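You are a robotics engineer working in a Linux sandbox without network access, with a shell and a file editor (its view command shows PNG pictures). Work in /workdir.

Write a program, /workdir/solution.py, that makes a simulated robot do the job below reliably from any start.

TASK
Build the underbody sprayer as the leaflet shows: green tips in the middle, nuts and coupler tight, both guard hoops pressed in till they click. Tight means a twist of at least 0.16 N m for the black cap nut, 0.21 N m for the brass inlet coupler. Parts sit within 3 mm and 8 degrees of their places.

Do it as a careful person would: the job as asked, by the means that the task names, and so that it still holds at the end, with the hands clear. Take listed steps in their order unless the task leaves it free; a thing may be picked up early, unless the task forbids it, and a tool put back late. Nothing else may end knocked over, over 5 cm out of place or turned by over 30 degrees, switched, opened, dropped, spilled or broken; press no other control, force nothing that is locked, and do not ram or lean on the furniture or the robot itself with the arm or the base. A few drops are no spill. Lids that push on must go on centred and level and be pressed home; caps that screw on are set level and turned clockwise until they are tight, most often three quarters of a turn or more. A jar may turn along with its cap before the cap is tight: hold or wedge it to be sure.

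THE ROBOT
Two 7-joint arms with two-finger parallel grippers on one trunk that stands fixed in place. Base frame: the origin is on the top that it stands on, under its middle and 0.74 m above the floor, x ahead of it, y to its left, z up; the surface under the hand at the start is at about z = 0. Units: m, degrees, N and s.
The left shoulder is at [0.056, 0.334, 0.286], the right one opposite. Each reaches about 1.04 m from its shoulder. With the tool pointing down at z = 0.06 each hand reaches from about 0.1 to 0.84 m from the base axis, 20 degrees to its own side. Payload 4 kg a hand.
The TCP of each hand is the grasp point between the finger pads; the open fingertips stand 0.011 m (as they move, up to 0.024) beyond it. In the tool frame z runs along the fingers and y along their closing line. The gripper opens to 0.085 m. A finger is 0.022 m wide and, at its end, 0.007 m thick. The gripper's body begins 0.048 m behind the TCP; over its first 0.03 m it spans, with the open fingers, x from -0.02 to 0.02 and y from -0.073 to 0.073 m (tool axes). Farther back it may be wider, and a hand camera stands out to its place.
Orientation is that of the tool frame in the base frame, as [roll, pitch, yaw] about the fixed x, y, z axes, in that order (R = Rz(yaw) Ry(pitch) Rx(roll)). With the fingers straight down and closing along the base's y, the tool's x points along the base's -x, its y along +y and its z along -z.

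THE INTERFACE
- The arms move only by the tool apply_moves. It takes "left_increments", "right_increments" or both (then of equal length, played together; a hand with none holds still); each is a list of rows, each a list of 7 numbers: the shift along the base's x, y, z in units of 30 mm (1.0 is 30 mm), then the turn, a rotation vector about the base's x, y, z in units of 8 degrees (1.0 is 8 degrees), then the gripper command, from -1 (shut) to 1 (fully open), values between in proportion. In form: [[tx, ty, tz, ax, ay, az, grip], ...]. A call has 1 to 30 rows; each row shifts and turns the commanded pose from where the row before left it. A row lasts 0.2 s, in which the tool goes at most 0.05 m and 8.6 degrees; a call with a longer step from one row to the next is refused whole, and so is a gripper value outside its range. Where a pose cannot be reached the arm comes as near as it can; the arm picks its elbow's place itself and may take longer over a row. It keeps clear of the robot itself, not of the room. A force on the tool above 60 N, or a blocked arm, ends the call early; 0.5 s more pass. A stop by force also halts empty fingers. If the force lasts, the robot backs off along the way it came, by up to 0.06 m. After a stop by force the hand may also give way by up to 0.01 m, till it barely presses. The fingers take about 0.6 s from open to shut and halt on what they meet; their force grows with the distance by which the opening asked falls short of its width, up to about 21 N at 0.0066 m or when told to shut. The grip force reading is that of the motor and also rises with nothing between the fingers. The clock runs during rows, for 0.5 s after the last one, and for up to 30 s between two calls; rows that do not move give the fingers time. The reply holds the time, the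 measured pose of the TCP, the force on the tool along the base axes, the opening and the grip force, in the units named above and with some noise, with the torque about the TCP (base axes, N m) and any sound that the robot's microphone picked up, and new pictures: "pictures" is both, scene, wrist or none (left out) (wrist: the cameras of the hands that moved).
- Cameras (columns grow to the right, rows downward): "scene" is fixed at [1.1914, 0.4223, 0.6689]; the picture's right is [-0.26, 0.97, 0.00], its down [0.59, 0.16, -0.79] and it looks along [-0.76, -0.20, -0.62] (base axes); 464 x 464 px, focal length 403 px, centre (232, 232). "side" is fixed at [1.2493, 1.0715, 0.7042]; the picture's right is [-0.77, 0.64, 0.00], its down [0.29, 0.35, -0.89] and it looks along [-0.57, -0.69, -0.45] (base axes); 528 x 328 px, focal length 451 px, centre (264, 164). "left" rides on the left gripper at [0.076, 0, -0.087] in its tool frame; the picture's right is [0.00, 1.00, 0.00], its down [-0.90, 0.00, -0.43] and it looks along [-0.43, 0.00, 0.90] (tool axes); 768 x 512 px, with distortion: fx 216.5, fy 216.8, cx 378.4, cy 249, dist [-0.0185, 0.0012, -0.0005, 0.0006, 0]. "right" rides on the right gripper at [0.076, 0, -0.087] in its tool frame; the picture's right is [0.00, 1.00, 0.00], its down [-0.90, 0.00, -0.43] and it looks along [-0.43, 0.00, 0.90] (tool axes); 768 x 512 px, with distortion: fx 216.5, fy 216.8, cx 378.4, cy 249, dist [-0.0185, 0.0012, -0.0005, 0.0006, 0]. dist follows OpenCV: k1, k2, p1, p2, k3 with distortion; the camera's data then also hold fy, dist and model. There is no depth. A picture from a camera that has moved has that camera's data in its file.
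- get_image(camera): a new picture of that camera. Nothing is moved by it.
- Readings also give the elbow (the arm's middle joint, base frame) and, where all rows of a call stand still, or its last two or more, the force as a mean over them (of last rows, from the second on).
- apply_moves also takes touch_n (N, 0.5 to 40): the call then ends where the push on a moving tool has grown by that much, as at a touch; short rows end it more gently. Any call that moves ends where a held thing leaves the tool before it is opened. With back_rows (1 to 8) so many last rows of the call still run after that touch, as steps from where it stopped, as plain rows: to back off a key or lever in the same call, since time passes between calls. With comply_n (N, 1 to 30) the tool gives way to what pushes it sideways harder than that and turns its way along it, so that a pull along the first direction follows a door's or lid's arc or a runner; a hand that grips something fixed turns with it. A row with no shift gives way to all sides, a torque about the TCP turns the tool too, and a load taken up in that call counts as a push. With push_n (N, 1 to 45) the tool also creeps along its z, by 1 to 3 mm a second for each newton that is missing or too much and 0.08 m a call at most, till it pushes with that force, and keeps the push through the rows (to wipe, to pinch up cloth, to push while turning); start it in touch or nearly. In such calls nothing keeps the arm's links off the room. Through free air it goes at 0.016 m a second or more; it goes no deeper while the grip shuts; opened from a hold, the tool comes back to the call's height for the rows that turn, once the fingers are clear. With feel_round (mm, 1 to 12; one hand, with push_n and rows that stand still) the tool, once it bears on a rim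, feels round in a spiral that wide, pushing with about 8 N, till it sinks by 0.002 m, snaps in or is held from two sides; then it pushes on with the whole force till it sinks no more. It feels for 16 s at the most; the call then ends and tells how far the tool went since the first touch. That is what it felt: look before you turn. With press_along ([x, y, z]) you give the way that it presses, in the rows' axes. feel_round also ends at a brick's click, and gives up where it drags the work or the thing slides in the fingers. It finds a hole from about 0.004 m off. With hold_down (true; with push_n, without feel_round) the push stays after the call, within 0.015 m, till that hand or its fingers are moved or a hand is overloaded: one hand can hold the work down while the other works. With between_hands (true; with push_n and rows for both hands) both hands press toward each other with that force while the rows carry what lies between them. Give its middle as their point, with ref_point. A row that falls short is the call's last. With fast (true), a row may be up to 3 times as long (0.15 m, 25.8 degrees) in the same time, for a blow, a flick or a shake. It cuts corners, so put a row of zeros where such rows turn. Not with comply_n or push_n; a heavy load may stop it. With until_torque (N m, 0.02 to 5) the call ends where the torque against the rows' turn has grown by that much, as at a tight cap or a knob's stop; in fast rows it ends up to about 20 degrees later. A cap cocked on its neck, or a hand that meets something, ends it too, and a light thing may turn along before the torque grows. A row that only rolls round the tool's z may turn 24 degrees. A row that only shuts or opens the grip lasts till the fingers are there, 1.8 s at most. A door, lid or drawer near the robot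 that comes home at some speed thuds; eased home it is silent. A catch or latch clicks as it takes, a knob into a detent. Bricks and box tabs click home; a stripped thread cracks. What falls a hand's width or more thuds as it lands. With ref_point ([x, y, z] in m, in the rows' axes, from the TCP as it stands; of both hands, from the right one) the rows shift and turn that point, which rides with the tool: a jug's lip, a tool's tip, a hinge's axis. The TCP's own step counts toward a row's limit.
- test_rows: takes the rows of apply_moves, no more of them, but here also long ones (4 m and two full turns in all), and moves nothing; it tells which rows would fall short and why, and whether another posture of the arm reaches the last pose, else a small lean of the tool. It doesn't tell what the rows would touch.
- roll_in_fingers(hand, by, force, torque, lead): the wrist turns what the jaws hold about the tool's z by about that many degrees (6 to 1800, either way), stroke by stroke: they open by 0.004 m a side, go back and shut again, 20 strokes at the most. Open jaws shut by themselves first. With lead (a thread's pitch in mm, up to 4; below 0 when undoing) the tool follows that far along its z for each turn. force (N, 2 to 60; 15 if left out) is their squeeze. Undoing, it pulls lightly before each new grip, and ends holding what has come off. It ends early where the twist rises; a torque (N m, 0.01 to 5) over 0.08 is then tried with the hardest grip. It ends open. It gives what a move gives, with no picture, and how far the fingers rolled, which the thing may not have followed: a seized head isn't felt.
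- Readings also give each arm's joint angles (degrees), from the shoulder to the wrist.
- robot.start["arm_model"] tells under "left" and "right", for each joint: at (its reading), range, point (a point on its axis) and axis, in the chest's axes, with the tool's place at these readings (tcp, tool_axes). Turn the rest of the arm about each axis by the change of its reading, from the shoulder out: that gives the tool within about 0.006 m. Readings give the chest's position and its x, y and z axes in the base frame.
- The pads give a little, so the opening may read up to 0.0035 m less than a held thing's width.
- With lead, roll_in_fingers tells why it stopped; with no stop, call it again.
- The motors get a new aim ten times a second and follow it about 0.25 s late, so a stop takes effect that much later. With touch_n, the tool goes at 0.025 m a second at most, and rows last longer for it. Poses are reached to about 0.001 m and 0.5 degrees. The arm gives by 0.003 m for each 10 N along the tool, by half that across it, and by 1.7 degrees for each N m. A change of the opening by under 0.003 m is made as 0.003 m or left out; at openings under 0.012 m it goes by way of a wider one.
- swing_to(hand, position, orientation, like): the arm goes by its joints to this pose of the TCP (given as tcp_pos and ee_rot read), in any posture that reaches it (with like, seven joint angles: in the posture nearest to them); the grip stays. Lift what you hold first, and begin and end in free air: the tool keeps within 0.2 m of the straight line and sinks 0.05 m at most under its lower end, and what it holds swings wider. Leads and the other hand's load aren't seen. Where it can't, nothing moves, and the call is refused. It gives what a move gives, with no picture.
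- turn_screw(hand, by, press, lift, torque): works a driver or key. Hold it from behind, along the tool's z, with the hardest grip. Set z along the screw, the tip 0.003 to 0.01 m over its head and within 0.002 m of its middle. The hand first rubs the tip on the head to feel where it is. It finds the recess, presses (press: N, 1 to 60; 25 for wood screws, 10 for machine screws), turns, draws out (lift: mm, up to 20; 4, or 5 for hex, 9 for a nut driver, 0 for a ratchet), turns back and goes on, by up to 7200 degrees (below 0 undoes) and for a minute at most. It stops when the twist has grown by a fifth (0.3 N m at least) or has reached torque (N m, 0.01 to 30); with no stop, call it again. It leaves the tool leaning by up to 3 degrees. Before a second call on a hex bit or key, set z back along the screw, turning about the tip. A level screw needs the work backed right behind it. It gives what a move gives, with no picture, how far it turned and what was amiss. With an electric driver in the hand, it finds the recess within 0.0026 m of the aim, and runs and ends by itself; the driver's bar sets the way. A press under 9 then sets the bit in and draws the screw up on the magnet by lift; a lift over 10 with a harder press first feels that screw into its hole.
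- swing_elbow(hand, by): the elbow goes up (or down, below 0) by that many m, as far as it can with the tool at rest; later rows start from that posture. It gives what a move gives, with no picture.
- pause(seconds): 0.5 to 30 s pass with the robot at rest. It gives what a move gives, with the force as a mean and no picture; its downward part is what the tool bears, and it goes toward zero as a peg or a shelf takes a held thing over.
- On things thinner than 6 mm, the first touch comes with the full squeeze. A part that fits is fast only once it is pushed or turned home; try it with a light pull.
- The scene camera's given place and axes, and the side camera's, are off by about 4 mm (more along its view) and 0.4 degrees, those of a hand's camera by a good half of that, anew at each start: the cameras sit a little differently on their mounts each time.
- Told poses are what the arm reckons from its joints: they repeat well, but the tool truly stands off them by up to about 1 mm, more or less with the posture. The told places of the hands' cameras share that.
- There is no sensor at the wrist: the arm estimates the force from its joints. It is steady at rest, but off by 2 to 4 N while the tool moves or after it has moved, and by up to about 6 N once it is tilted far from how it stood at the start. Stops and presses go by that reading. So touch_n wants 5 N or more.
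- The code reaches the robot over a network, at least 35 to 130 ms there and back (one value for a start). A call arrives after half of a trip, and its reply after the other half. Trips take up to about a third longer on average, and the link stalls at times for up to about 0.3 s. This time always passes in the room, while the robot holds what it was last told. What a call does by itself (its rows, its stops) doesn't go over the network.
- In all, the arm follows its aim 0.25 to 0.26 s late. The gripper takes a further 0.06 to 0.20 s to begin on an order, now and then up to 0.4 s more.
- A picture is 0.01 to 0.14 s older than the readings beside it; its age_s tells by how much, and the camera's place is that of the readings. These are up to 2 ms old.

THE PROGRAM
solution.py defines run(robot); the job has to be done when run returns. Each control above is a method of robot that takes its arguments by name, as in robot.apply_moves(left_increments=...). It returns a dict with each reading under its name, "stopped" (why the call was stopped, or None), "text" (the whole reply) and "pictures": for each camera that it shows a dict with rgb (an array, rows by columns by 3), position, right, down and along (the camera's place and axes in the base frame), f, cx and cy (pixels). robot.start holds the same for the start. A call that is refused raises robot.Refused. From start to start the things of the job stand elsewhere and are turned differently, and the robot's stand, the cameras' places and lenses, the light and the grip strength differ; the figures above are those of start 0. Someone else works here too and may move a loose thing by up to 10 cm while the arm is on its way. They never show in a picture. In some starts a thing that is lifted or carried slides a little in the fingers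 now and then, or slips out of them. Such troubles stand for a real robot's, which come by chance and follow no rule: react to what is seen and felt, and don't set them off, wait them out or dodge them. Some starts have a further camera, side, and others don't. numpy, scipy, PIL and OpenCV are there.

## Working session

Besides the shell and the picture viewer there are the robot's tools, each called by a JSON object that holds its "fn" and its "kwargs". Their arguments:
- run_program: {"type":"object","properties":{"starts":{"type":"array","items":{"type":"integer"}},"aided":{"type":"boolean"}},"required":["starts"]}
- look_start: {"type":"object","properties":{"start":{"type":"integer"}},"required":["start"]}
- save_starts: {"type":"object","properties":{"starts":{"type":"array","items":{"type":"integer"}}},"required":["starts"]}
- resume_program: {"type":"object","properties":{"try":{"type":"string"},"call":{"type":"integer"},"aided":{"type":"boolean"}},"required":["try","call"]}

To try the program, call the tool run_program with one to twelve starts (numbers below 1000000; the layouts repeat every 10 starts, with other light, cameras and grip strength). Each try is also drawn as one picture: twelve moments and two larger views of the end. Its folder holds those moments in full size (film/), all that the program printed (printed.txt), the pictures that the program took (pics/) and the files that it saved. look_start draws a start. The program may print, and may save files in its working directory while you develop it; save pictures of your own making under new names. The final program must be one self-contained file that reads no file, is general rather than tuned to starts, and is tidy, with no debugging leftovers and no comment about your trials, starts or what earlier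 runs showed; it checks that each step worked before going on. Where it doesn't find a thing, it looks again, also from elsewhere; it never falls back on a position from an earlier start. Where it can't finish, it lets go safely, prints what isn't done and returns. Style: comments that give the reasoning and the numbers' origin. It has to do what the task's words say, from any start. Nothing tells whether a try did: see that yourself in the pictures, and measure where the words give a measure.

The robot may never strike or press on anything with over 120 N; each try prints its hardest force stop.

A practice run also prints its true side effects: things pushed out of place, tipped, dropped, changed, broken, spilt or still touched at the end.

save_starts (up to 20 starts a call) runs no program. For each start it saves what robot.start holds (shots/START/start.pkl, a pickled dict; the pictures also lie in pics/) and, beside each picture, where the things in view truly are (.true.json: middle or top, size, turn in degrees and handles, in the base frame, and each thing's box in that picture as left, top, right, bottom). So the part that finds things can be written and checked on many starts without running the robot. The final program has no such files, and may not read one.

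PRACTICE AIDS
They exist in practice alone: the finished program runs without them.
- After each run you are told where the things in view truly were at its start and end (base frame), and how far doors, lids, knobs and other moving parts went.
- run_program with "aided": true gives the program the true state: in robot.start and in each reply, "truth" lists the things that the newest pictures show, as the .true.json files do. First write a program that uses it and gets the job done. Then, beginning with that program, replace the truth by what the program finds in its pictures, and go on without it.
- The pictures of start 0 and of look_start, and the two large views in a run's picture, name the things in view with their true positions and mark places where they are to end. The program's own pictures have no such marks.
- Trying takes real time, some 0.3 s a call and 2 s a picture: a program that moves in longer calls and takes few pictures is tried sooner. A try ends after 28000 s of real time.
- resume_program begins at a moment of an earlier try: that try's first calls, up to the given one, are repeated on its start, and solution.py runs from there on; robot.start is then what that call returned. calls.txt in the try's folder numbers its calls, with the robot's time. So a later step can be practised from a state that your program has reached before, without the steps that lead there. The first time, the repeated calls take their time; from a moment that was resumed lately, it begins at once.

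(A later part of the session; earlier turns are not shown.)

```bash
cd /workdir && cat dev/lg.sh; cat > dev/lg.sh <<'EOF'
#!/bin/bash
# lg.sh run from to : compact log
awk -v a=$2 -v b=$3 '$1+0>=a && $1+0<=b' /workdir/runs/$1/log.txt | sed -e 's/ apply//' -e 's/ J \[[^]]*\] ez [0-9.]*//' -e "s/'//g" -e 's/  */ /g' | cut -c1-${4:-200}
EOF
chmod +x dev/lg.sh; dev/lg.sh 010_start0 55 262
```

```text
grep -v "allow a turn\|stops so far" $1/log.txt | sed 's/J \[.*\] STOP/ STOP/; s/ STOP None//' | cut -c1-${2:-260}
 55.1 #29 1 p [764.0 334.6 46.7 -0.2 6.6 0.0] F [1.2, 2.2, 1.5] Mz -0.01 w 18.7 
 57.3 #30 8 p [764.6 334.3 92.3 -0.2 6.7 -0.1] F [0.9, 0.5, 0.7] Mz -0.04 w 18.7 
 57.3 PUT blue strainer (132, -12)
 61.3 #31 17 p [289.8 278.6 142.4 -119.9 6.6 -0.2] F [0.0, -0.1, 0.9] Mz -0.03 w 18.7 
 61.3 VIEW 10
 61.3 INHAND blue strainer shift 0.7 -0.5 -0.0 score 0.94 inside 1.1 0.0 19.5
 61.3 edges 20 [ 0.2587 0.2229 -180.6875] share 1.00
 61.3 LOCATE blue strainer [258.7 222.9 83.0] yaw 179 tilt 0 score 0.00 off bar model 0.2 0.5 0.0
 62.5 #33 2 p [260.5 225.7 149.1 -120.3 6.5 0.1] F [-0.8, 1.0, 1.2] Mz 0.03 w 18.7 
 63.6 #34 3 p [260.4 225.5 128.7 -119.8 6.6 0.1] F [0.3, 0.0, 1.7] Mz 0.09 w 18.7 
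 69.1 #35 24 {touch_n: 6} p [260.5 225.4 102.5 -119.8 6.6 0.1] F [-1.5, 0.6, 2.4] Mz -0.04 w 18.7 STOP stopped in row 24 (left hand): the force on the tool changed by as much as was asked; the command
 69.1 INSERTED base z 55.8
 70.1 #36 1 p [260.5 225.4 102.5 -119.8 6.6 0.1] F [-1.1, 0.4, 1.8] Mz -0.03 w 27.1 
 71.7 #37 5 p [261.0 226.0 147.7 -119.9 6.5 0.2] F [0.5, 2.0, -0.3] Mz 0.01 w 27.1 
 72.8 #38 3 p [291.5 279.0 142.4 -120.3 7.0 -0.2] F [0.5, -0.3, 1.1] Mz -0.02 w 27.1 
 72.8 VIEW 11
 72.8 SEEN blue strainer [259.2 222.3 83.0] yaw 179 tilt 0 score 0.82
 72.8 DONE blue strainer (132, -12)
 72.8 TAKE red strainer [759.0 2.4 27.5] yaw 0 tilt 0 score 0.85 pose [754.0 5.2 46.9 -30.0 14.0 0.0] open 28.6 cost 0.9 for (0, 46)
 76.7 #40 14 p [712.2 27.7 85.1 -29.7 13.9 0.1] F [0.5, 0.8, 1.1] Mz -0.05 w 40.1 
 76.7 VIEW 12
 76.7 edges 270 [0.7199 0.1688 0.0306] share 0.91
 76.7 REPLAN red strainer [758.7 2.3 27.5] yaw 0 tilt 0 score 0.85 pose [753.7 5.2 46.9 -30.0 14.0 0.0] open 28.6 cost 0.9
 78.2 #42 3 p [753.9 4.4 91.9 -30.3 13.9 0.0] F [-1.5, 2.2, 1.0] Mz -0.07 w 40.1 
 78.2 VIEW 13
 78.2 identify red strainer [758.6 2.3 27.5] yaw 0 tilt 0 score 0.81
 79.9 #44 1 p [753.8 5.7 92.2 -29.8 14.0 0.0] F [0.4, 3.2, 1.8] Mz -0.11 w 29.3 
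 80.6 #45 1 p [753.7 5.7 92.0 -29.8 14.0 0.0] F [0.4, 3.2, 1.9] Mz -0.11 w 29.3 
 81.4 #46 1 p [753.8 4.7 92.0 -30.3 13.9 0.0] F [-0.1, 1.9, 1.9] Mz -0.2 w 29.3 
 82.2 #47 1 p [753.7 5.9 92.3 -29.7 14.3 -0.3] F [0.3, 1.4, 1.8] Mz -0.01 w 29.3 
 83.0 #48 1 p [753.6 4.4 91.0 -30.0 13.8 0.1] F [-0.3, 1.3, 1.2] Mz -0.12 w 29.3 
 85.7 #49 11 {touch_n: 8} p [753.6 5.9 47.0 -30.0 13.8 0.1] F [-0.8, 0.3, 1.5] Mz -0.06 w 29.3 
 86.9 #50 1 p [753.6 5.9 47.1 -29.9 14.1 -0.2] F [-0.4, 0.6, 1.9] Mz 0.01 w 18.7 
 89.1 #51 8 p [753.5 5.5 92.5 -29.9 14.1 -0.2] F [-0.4, 2.4, 0.0] Mz -0.17 w 18.7 
 89.1 PUT red strainer (0, 46)
 93.2 #52 16 p [344.0 189.8 134.7 -30.1 14.1 0.2] F [-0.8, 1.8, 1.3] Mz -0.03 w 18.7 
 93.2 VIEW 14
 93.2 INHAND red strainer shift 0.3 0.4 0.0 score 0.87 inside 1.2 0.0 20.5
 93.2 edges 20 [ 0.3897 0.163 -180.6889] share 1.00
 93.2 LOCATE red strainer [389.7 163.0 83.0] yaw 179 tilt 0 score 0.00 off bar model -0.2 0.2 0.0
 94.3 #54 2 p [385.2 165.3 149.7 -30.0 14.0 0.2] F [-0.3, 1.0, 1.1] Mz 0.1 w 18.7 
 95.5 #55 3 p [384.1 166.3 128.1 -30.1 14.1 0.2] F [-0.8, 2.1, 1.1] Mz -0.06 w 18.7 
 96.2 #56 1 p [383.8 166.8 129.5 -30.0 14.4 -0.2] F [-0.1, 2.4, 1.2] Mz -0.15 w 18.7 
 97.0 #57 1 p [384.6 165.6 129.6 -30.0 13.7 -0.2] F [0.0, 0.9, 0.0] Mz -0.06 w 18.7 
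 97.8 #58 1 p [384.4 166.3 128.5 -30.1 14.1 0.2] F [-0.8, 0.4, 1.1] Mz -0.02 w 18.7 
 103.3 #59 24 {touch_n: 6} p [384.5 166.6 102.3 -30.0 14.4 -0.2] F [-0.6, 0.9, 2.0] Mz 0.01 w 18.7 STOP stopped in row 24 (left hand): the force on the tool changed by as much as was asked; the comman
 103.3 INSERTED base z 55.2
 104.3 #60 1 p [384.4 166.7 102.3 -30.0 14.4 -0.2] F [-0.5, 0.8, 1.7] Mz 0.01 w 27.1 
 106.0 #61 5 p [384.2 165.9 147.4 -30.0 14.4 -0.1] F [-1.7, 1.3, 1.5] Mz -0.01 w 27.1 
 107.2 #62 3 p [344.4 190.1 135.3 -30.0 14.3 -0.1] F [0.1, 0.7, 1.6] Mz -0.05 w 27.1 
 107.2 VIEW 15
 107.2 SEEN red strainer [390.0 163.2 83.0] yaw 179 tilt 0 score 0.79
 107.2 DONE red strainer (0, 46)
 107.2 TAKE yellow tip [722.3 169.0 15.0] yaw 0 tilt 0 score 0.83 pose [722.3 169.0 38.8 -10.0 0.0 0.0] open 22.5 cost 0.1 for (132, -12)
 110.4 #64 10 p [647.6 182.3 86.9 -10.2 -0.3 0.2] F [0.0, 0.5, 1.2] Mz -0.03 w 40.1 
 110.4 VIEW 16
 110.4 edges 270 [0.7203 0.1688 0.162 ] share 0.49
 110.4 REPLAN yellow tip [722.5 169.1 15.0] yaw 0 tilt 0 score 0.83 pose [722.5 169.1 38.8 -10.0 0.0 0.0] open 22.5 cost 0.1
 112.2 #66 3 p [722.3 168.9 83.9 -9.9 -0.1 -0.1] F [0.2, 0.1, 1.8] Mz -0.03 w 40.1 
 112.2 VIEW 17
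 112.2 identify yellow tip [722.2 169.2 15.0] yaw 0 tilt 0 score 0.86
 113.8 #68 1 p [723.2 169.1 83.9 -9.9 -0.1 -0.1] F [-0.2, 0.6, 1.5] Mz 0.0 w 22.1 
 114.6 #69 1 p [721.7 168.9 83.9 -9.9 0.4 0.1] F [0.5, 1.2, 1.2] Mz 0.0 w 22.1 
 115.4 #70 1 p [723.1 169.0 84.3 -9.9 -0.1 -0.1] F [0.8, 0.0, 2.8] Mz -0.06 w 22.1 
 116.2 #71 1 p [722.4 169.1 83.2 -10.4 -0.1 -0.1] F [0.8, -0.9, 1.0] Mz 0.04 w 22.1 
 119.0 #72 11 {touch_n: 8} p [721.9 169.3 38.7 -9.9 -0.1 -0.1] F [-1.1, 0.5, 1.4] Mz 0.08 w 22.1 
 120.2 #73 1 p [722.0 169.2 39.0 -9.9 -0.1 -0.1] F [-1.2, 0.4, 1.6] Mz 0.08 w 12.7 
 122.3 #74 8 p [722.3 169.0 84.8 -9.9 -0.0 -0.1] F [-0.3, 1.0, 1.6] Mz -0.04 w 12.7 
 122.3 PUT yellow tip (132, -12)
 126.5 #75 17 p [193.2 260.2 186.9 -29.9 -0.0 0.1] F [0.5, 1.5, 0.9] Mz 0.01 w 12.7 
 126.5 VIEW 18
 126.5 INHAND yellow tip shift -0.4 0.4 0.0 score 0.90 inside 0.5 -0.0 24.0
 126.5 SEEN blue strainer [259.0 222.6 83.0] yaw 179 tilt 0 score 0.82
 126.5 LOCATE yellow tip [259.0 222.6 91.5] yaw 179 tilt 0 score 0.00 off bar model 0.4 0.3 0.0
 128.4 #77 2 p [258.0 223.1 145.9 -30.3 -0.2 0.3] F [-1.3, 0.5, 0.9] Mz -0.02 w 12.7 
 130.4 #78 3 p [259.2 221.9 126.0 -29.9 -0.1 -0.1] F [-0.8, 0.3, 1.1] Mz 0.08 w 12.7 
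 131.1 #79 1 p [258.8 223.7 125.6 -29.8 -0.1 -0.2] F [-1.6, 0.2, 1.3] Mz 0.05 w 12.7 
 131.9 #80 1 p [259.0 222.5 125.9 -30.2 -0.3 0.1] F [-1.4, 0.3, 2.3] Mz 0.09 w 12.7 
 132.7 #81 1 p [257.4 223.2 124.6 -29.9 0.3 0.2] F [-0.2, -0.2, 2.3] Mz 0.05 w 12.7 
 133.5 #82 1 p [259.9 222.5 125.6 -29.9 -0.1 -0.1] F [-0.4, -0.2, 1.0] Mz 0.05 w 12.7 
 136.5 #83 11 {touch_n: 6} p [258.4 222.8 115.2 -30.2 -0.3 0.1] F [0.4, 0.5, 2.5] Mz -0.05 w 12.7 STOP stopped in row 11 (left hand): the force on the tool changed by as much as was asked; the command
 136.5 INSERTED base z 80.2
 137.5 #84 1 p [258.4 222.9 115.1 -30.2 -0.3 0.1] F [0.4, 0.3, 2.0] Mz -0.05 w 20.9 
 139.1 #85 5 p [258.2 223.0 160.6 -30.1 -0.2 0.1] F [-1.1, 1.9, 2.1] Mz -0.09 w 20.9 
 140.5 #86 3 p [192.3 260.2 188.1 -30.2 -0.2 -0.2] F [1.1, 0.2, 1.9] Mz -0.03 w 20.9 
 140.5 VIEW 19
 140.5 SEEN yellow tip [258.9 222.7 91.5] yaw 179 tilt 0 score 0.66
 140.5 DONE yellow tip (132, -12)
 140.5 TAKE black nut [666.2 117.1 16.5] yaw 0 tilt 0 score 0.94 pose [668.8 116.1 37.1 -20.0 -7.0 0.0] open 42.0 cost 0.4 for (132, -12)
 144.1 #88 11 p [585.9 146.0 98.3 -20.2 -7.2 0.1] F [0.4, -0.2, 0.7] Mz -0.06 w 41.5 
 144.1 VIEW 20
 144.1 edges 270 [0.7202 0.1689 0.0321] share 0.50
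 144.1 edges 40 [ 0.6665 0.1172 -0.0166] share 0.75
 144.1 REPLAN black nut [666.5 117.2 16.5] yaw 0 tilt 0 score 0.94 pose [669.1 116.3 37.1 -20.0 -7.0 0.0] open 42.0 cost 0.4
 145.6 #90 3 p [668.6 116.1 82.4 -19.6 -7.0 0.1] F [1.0, 0.9, 2.4] Mz 0.02 w 41.5 
 145.6 VIEW 21
 145.6 identify black nut [666.2 117.2 16.5] yaw 0 tilt 0 score 0.90
 146.7 #92 1 p [669.4 116.7 82.6 -20.1 -6.9 0.1] F [1.0, 0.4, 2.8] Mz -0.06 w 41.5 
 147.5 #93 1 p [669.6 116.8 81.4 -20.1 -6.9 0.1] F [1.4, 1.3, 2.6] Mz -0.02 w 41.5 
 148.3 #94 1 p [668.5 115.6 82.5 -19.6 -7.3 -0.1] F [0.4, 1.6, 1.1] Mz 0.06 w 41.5 
 149.0 #95 1 p [669.4 116.3 82.3 -20.2 -6.7 -0.3] F [-0.6, 0.2, 1.4] Mz -0.02 w 41.5 
 152.0 #96 11 {touch_n: 8} p [669.3 116.7 36.8 -20.1 -6.9 0.1] F [1.3, 0.4, 2.1] Mz 0.13 w 41.5 
 153.7 #97 1 p [669.2 116.7 36.5 -20.1 -6.9 0.1] F [1.2, 0.5, 2.2] Mz 0.12 w 31.7 
 155.8 #98 8 p [669.4 116.5 82.2 -20.1 -6.9 0.1] F [1.2, 0.4, 2.3] Mz 0.01 w 31.7 
 155.8 PUT black nut (132, -12)
 158.9 #99 12 p [203.3 156.4 185.1 50.4 -7.2 0.0] F [-0.6, 0.2, 2.0] Mz -0.06 w 31.7 
 158.9 VIEW 22
 158.9 INHAND black nut shift -0.7 0.2 0.0 score 0.96 inside -0.3 0.0 20.2
 158.9 SEEN yellow tip [258.8 222.7 91.5] yaw 179 tilt 0 score 0.67
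 158.9 LOCATE black nut [258.8 222.7 81.0] yaw 179 tilt 0 score 0.00 off bar model 0.2 0.3 0.0
 160.4 #101 3 p [261.3 225.3 159.0 50.2 -6.8 0.0] F [0.3, 0.9, 2.6] Mz 0.03 w 31.7 
 161.6 #102 3 p [260.3 224.2 138.8 50.2 -6.9 0.1] F [-0.3, 1.4, 1.6] Mz 0.02 w 31.7 
 162.3 #103 1 p [260.4 224.3 139.1 50.2 -6.9 0.0] F [-0.3, 1.4, 1.5] Mz 0.02 w 31.7 
 163.1 #104 1 p [260.5 225.1 139.1 50.2 -6.9 0.0] F [-0.3, 0.7, 1.6] Mz 0.01 w 31.7 
 163.9 #105 1 p [260.6 225.1 139.2 50.2 -6.9 0.0] F [-0.3, 0.7, 1.7] Mz 0.02 w 31.7 
 164.7 #106 1 p [260.5 224.1 139.4 50.2 -6.9 0.0] F [0.1, 0.7, 1.4] Mz 0.04 w 31.7 
 170.9 #107 30 {touch_n: 6} p [260.2 224.8 106.7 50.2 -6.9 0.1] F [0.6, 0.7, 1.8] Mz 0.04 w 31.2 STOP stopped in row 28 (left hand): the force on the tool changed by as much as was asked; the commande
 170.9 INSERTED base z 74.2
 174.5 #108 15 {push_n: 5} p [259.7 219.6 106.1 -62.8 -7.0 -0.1] F [-3.8, 0.6, 3.9] Mz 0.06 w 31.2 
 175.4 #109 2 {fast: True, until_torque: 0.25} p [258.6 219.9 106.0 -84.7 -6.7 -0.2] F [-4.1, 0.5, 1.8] Mz 0.09 w 31.2 
 176.4 #110 1 p [259.6 219.9 105.7 -84.7 -6.7 -0.2] F [-1.3, -0.1, 0.4] Mz -0.02 w 40.8 
 178.5 #111 7 {fast: True} p [260.3 225.5 106.3 50.6 -7.0 0.0] F [-0.8, 0.0, 0.3] Mz -0.04 w 40.8 
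 179.3 #112 1 p [260.7 224.0 106.4 49.8 -7.0 0.0] F [-1.8, 0.3, 1.5] Mz 0.04 w 40.8 
 180.1 #113 1 p [261.6 225.2 106.0 50.3 -7.0 0.1] F [-0.8, 0.3, 2.5] Mz 0.01 w 40.8 
 180.8 #114 1 p [260.4 225.2 107.4 50.3 -7.0 0.0] F [0.2, 0.6, 2.0] Mz 0.04 w 40.8 
 181.6 #115 1 p [260.6 224.8 106.1 50.3 -6.6 -0.3] F [0.2, 0.8, 2.4] Mz 0.04 w 40.8 
 182.8 #116 1 p [260.4 224.8 106.3 49.8 -6.5 -0.2] F [0.2, 2.5, 2.8] Mz 0.11 w 31.9 
 184.9 #117 7 {fast: True, until_torque: 0.25} p [258.5 219.7 105.8 -84.7 -6.8 0.3] F [-0.3, 0.9, 1.4] Mz -0.04 w 31.9 
 185.9 #118 1 p [258.6 219.7 105.8 -84.7 -6.8 0.3] F [0.9, 1.0, 1.3] Mz -0.07 w 41.3 
 187.9 #119 7 {fast: True} p [261.1 224.6 104.6 50.7 -7.0 -0.1] F [0.7, 0.4, 1.4] Mz -0.03 w 41.3 
 188.7 #120 1 p [260.3 224.4 105.5 49.9 -7.0 -0.1] F [-0.5, -0.7, 2.8] Mz -0.11 w 41.3 
 189.5 #121 1 p [260.1 225.3 105.5 50.0 -7.0 -0.1] F [-1.4, -0.6, 3.1] Mz -0.09 w 41.3 
 190.2 #122 1 p [261.5 224.5 105.6 50.6 -6.7 0.3] F [-0.6, 1.2, 3.5] Mz 0.01 w 41.3 
 191.0 #123 1 p [260.2 225.3 105.5 49.9 -6.9 -0.1] F [0.8, 1.7, 1.3] Mz 0.03 w 41.3 
 192.2 #124 1 p [260.4 225.2 105.7 50.0 -6.9 -0.2] F [1.0, 1.5, 1.6] Mz 0.06 w 31.2 
 194.2 #125 7 {fast: True, until_torque: 0.25} p [258.6 219.4 104.6 -85.0 -7.0 0.2] F [0.2, 0.1, 6.4] Mz 0.09 w 31.2 
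 195.6 #126 1 p [258.5 219.5 104.5 -85.4 -7.1 0.2] F [0.4, 0.0, 2.1] Mz 0.06 w 40.8 
 197.6 #127 7 {fast: True} p [261.3 225.2 103.0 51.0 -6.8 -0.2] F [0.7, 0.3, 1.2] Mz -0.04 w 40.8 
 198.4 #128 1 p [260.2 225.0 105.1 49.7 -6.8 -0.2] F [-0.6, 1.6, 1.8] Mz 0.03 w 40.8 
 199.2 #129 1 p [260.7 224.9 103.7 50.3 -6.9 0.5] F [0.3, 1.0, 2.0] Mz 0.08 w 40.8 
 199.9 #130 1 p [260.4 224.1 103.8 50.2 -6.8 -0.2] F [-0.7, 1.9, 0.8] Mz 0.06 w 40.8 
 200.7 #131 1 p [260.4 225.0 105.1 50.3 -7.2 0.0] F [0.3, 1.2, 0.8] Mz -0.01 w 40.8 
 201.9 #132 1 p [260.4 225.0 105.0 50.3 -7.2 0.0] F [0.0, 1.1, 0.9] Mz 0.01 w 31.9 
 204.1 #133 7 {fast: True, until_torque: 0.25} p [258.8 219.9 104.2 -85.3 -7.0 0.1] F [-3.7, 1.6, 6.3] Mz 0.11 w 31.9 
 205.5 #134 1 p [258.9 219.8 104.2 -85.4 -7.0 0.2] F [-0.1, 1.2, 2.0] Mz 0.06 w 41.3 
 207.5 #135 7 {fast: True} p [261.4 225.0 101.3 51.0 -6.8 -0.2] F [0.4, -0.1, 1.4] Mz 0.12 w 41.3 
 208.3 #136 1 p [260.6 225.1 103.0 49.9 -6.8 -0.2] F [0.1, 1.1, 0.6] Mz -0.02 w 41.3 
 209.0 #137 1 p [260.4 225.1 103.3 49.9 -6.8 -0.2] F [-0.4, 1.0, 1.1] Mz 0.06 w 41.3 
 209.8 #138 1 p [260.8 223.9 103.4 50.5 -6.9 0.5] F [0.2, 1.3, 2.4] Mz 0.02 w 41.3 
 210.6 #139 1 p [260.2 225.0 103.0 49.9 -6.8 -0.2] F [0.9, 2.2, 1.7] Mz 0.05 w 41.3 
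 211.8 #140 1 p [260.3 224.9 103.1 49.9 -6.8 -0.2] F [1.3, 1.3, 1.7] Mz 0.03 w 31.2 
 213.8 #141 7 {fast: True, until_torque: 0.25} p [258.7 220.5 102.4 -85.2 -7.2 0.3] F [-3.1, -0.1, 3.0] Mz 0.06 w 31.2 
 215.2 #142 1 p [258.8 220.4 102.4 -85.0 -7.2 0.4] F [-0.6, -1.7, 0.7] Mz 0.08 w 41.5 
 217.2 #143 7 {fast: True} p [261.2 224.7 101.4 50.6 -6.9 -0.3] F [-1.9, 1.7, 2.9] Mz 0.07 w 41.5 
 218.0 #144 1 p [260.5 225.4 102.3 50.2 -6.9 -0.3] F [-0.3, 1.8, 2.9] Mz 0.0 w 41.5 
 218.7 #145 1 p [260.4 224.1 101.5 50.2 -6.6 0.1] F [-0.6, 1.1, 3.1] Mz 0.08 w 41.5 
 219.5 #146 1 p [260.7 224.4 102.1 50.2 -7.0 0.4] F [0.0, 0.6, 1.4] Mz 0.06 w 41.5 
 220.3 #147 1 p [260.3 225.5 102.3 50.2 -6.9 -0.3] F [-0.5, 0.6, -0.4] Mz 0.15 w 41.5 
 221.8 #148 1 p [260.1 225.7 102.4 50.2 -6.9 -0.2] F [-1.1, 1.5, 0.8] Mz 0.11 w 31.9 
 223.9 #149 7 {fast: True, until_torque: 0.25} p [258.6 220.1 101.5 -85.4 -7.3 0.0] F [-1.6, 4.2, 5.8] Mz 0.04 w 31.9 
 225.7 #150 1 p [258.6 220.0 101.5 -85.6 -7.3 0.1] F [0.3, 0.8, 3.3] Mz 0.04 w 41.3 
 227.7 #151 7 {fast: True} p [261.6 224.0 100.7 51.2 -6.6 0.0] F [-1.0, -0.2, 1.0] Mz 0.01 w 41.3 
 228.5 #152 1 p [260.3 225.1 101.8 49.9 -6.9 -0.4] F [0.3, 0.8, 0.4] Mz 0.03 w 41.3 
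 229.3 #153 1 p [260.1 225.2 100.7 50.0 -7.0 0.4] F [-1.3, -0.3, 1.1] Mz 0.04 w 41.3 
 230.0 #154 1 p [261.6 224.3 101.7 50.5 -6.6 0.0] F [0.1, 0.2, 0.7] Mz 0.03 w 41.3 
 230.8 #155 1 p [260.3 225.4 101.7 49.9 -7.3 -0.1] F [0.3, 0.5, 1.5] Mz 0.07 w 41.3 
 231.8 #156 1 p [260.3 225.3 101.7 50.0 -7.3 -0.1] F [0.9, 0.6, 1.5] Mz 0.08 w 31.2 
 233.8 #157 7 {fast: True, until_torque: 0.25} p [258.5 220.0 101.0 -85.2 -6.9 0.2] F [-1.7, 1.4, 4.2] Mz -0.02 w 31.2 
 235.2 #158 4 p [258.4 220.0 100.9 -88.4 -6.9 0.1] F [-0.1, 1.9, 6.1] Mz 0.01 w 31.2 
 236.6 #159 4 p [258.2 220.0 100.9 -91.4 -6.9 0.1] F [-1.4, 1.8, 4.1] Mz -0.01 w 31.2 
 238.0 #160 4 p [258.1 220.0 100.9 -94.0 -6.9 0.2] F [-0.7, 1.5, 1.6] Mz 0.08 w 30.7 
 238.0 TIGHTEN -0.02 zero 0.05
 238.9 #161 1 p [258.5 219.7 100.5 -93.9 -6.9 0.2] F [-0.6, -0.4, 1.7] Mz 0.07 w 41.3 
 241.2 #162 8 {fast: True} p [260.7 224.9 101.5 50.5 -6.7 -0.3] F [-0.3, 1.5, 1.1] Mz -0.05 w 41.3 
 242.2 #163 1 p [260.5 225.0 101.5 50.4 -6.7 -0.2] F [-2.0, 1.3, 1.5] Mz -0.05 w 31.7 
 244.3 #164 7 {fast: True, until_torque: 0.25} p [259.9 219.2 100.9 -62.8 -7.2 0.0] F [0.2, -0.4, 1.6] Mz -0.12 w 30.7 STOP stopped in row 7 (left hand): the torque grew by the amount asked; the comma
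 245.6 #165 4 p [260.1 219.9 100.8 -64.9 -7.1 -0.1] F [0.7, -0.5, 1.3] Mz 0.26 w 30.7 
 247.0 #166 4 p [260.1 219.6 100.9 -67.6 -7.0 0.1] F [0.9, -2.3, 1.3] Mz 0.3 w 31.2 
 248.4 #167 4 p [259.6 220.3 100.8 -70.9 -7.1 0.1] F [-0.7, 2.0, 2.2] Mz 0.36 w 31.7 
 249.8 #168 4 p [259.6 219.5 100.8 -73.9 -7.1 0.2] F [-1.1, -2.1, 0.9] Mz 0.24 w 31.7 
 251.1 #169 4 p [259.5 220.0 101.0 -76.8 -7.1 0.2] F [-3.0, -2.1, 2.3] Mz 0.32 w 31.9 
 252.5 #170 4 p [259.4 220.2 101.0 -79.9 -7.0 0.1] F [-0.7, -0.1, 2.4] Mz 0.32 w 31.9 
 253.9 #171 4 p [259.5 220.1 101.0 -82.9 -7.0 0.0] F [-4.3, -1.2, 2.6] Mz 0.18 w 31.9 
 255.3 #172 4 p [259.4 220.0 100.9 -85.7 -7.0 0.1] F [-2.7, -1.8, 1.5] Mz 0.22 w 31.9 
 255.3 TIGHTEN 0.26 zero 0.04
 256.8 #173 1 p [260.3 220.3 101.0 -86.3 -7.0 0.1] F [1.1, 0.0, 0.6] Mz 0.09 w 40.1 
 258.3 #174 5 p [260.1 220.0 146.3 -86.3 -6.9 0.2] F [-0.5, 1.0, 0.7] Mz -0.03 w 40.1 
 258.3 DONE black nut (132, -12)
 258.3 TAKE brass coupler [559.0 48.3 16.8] yaw -64 tilt 88 score 0.84 pose [562.5 41.2 30.6 -64.3 -30.0 0.0] open 42.0 cost 2.7 -> brass coupler [448.0 56.0 12.5] yaw -6 tilt 0 score 0.00 tool [-6. 5
 260.8 #175 7 p [513.8 140.0 122.3 -64.2 -21.4 -0.2] F [-0.1, -1.5, 1.8] Mz 0.05 w 43.2 
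 260.8 VIEW 23
 260.8 REPLAN brass coupler [559.0 48.3 16.8] yaw -64 tilt 88 score 0.84 pose [562.5 41.2 30.6 -64.3 -30.0 0.0] open 42.0 cost 2.7 -> brass coupler [448.0 56.0 12.5] yaw -6 tilt 0 score 0.00 tool [-6.
```

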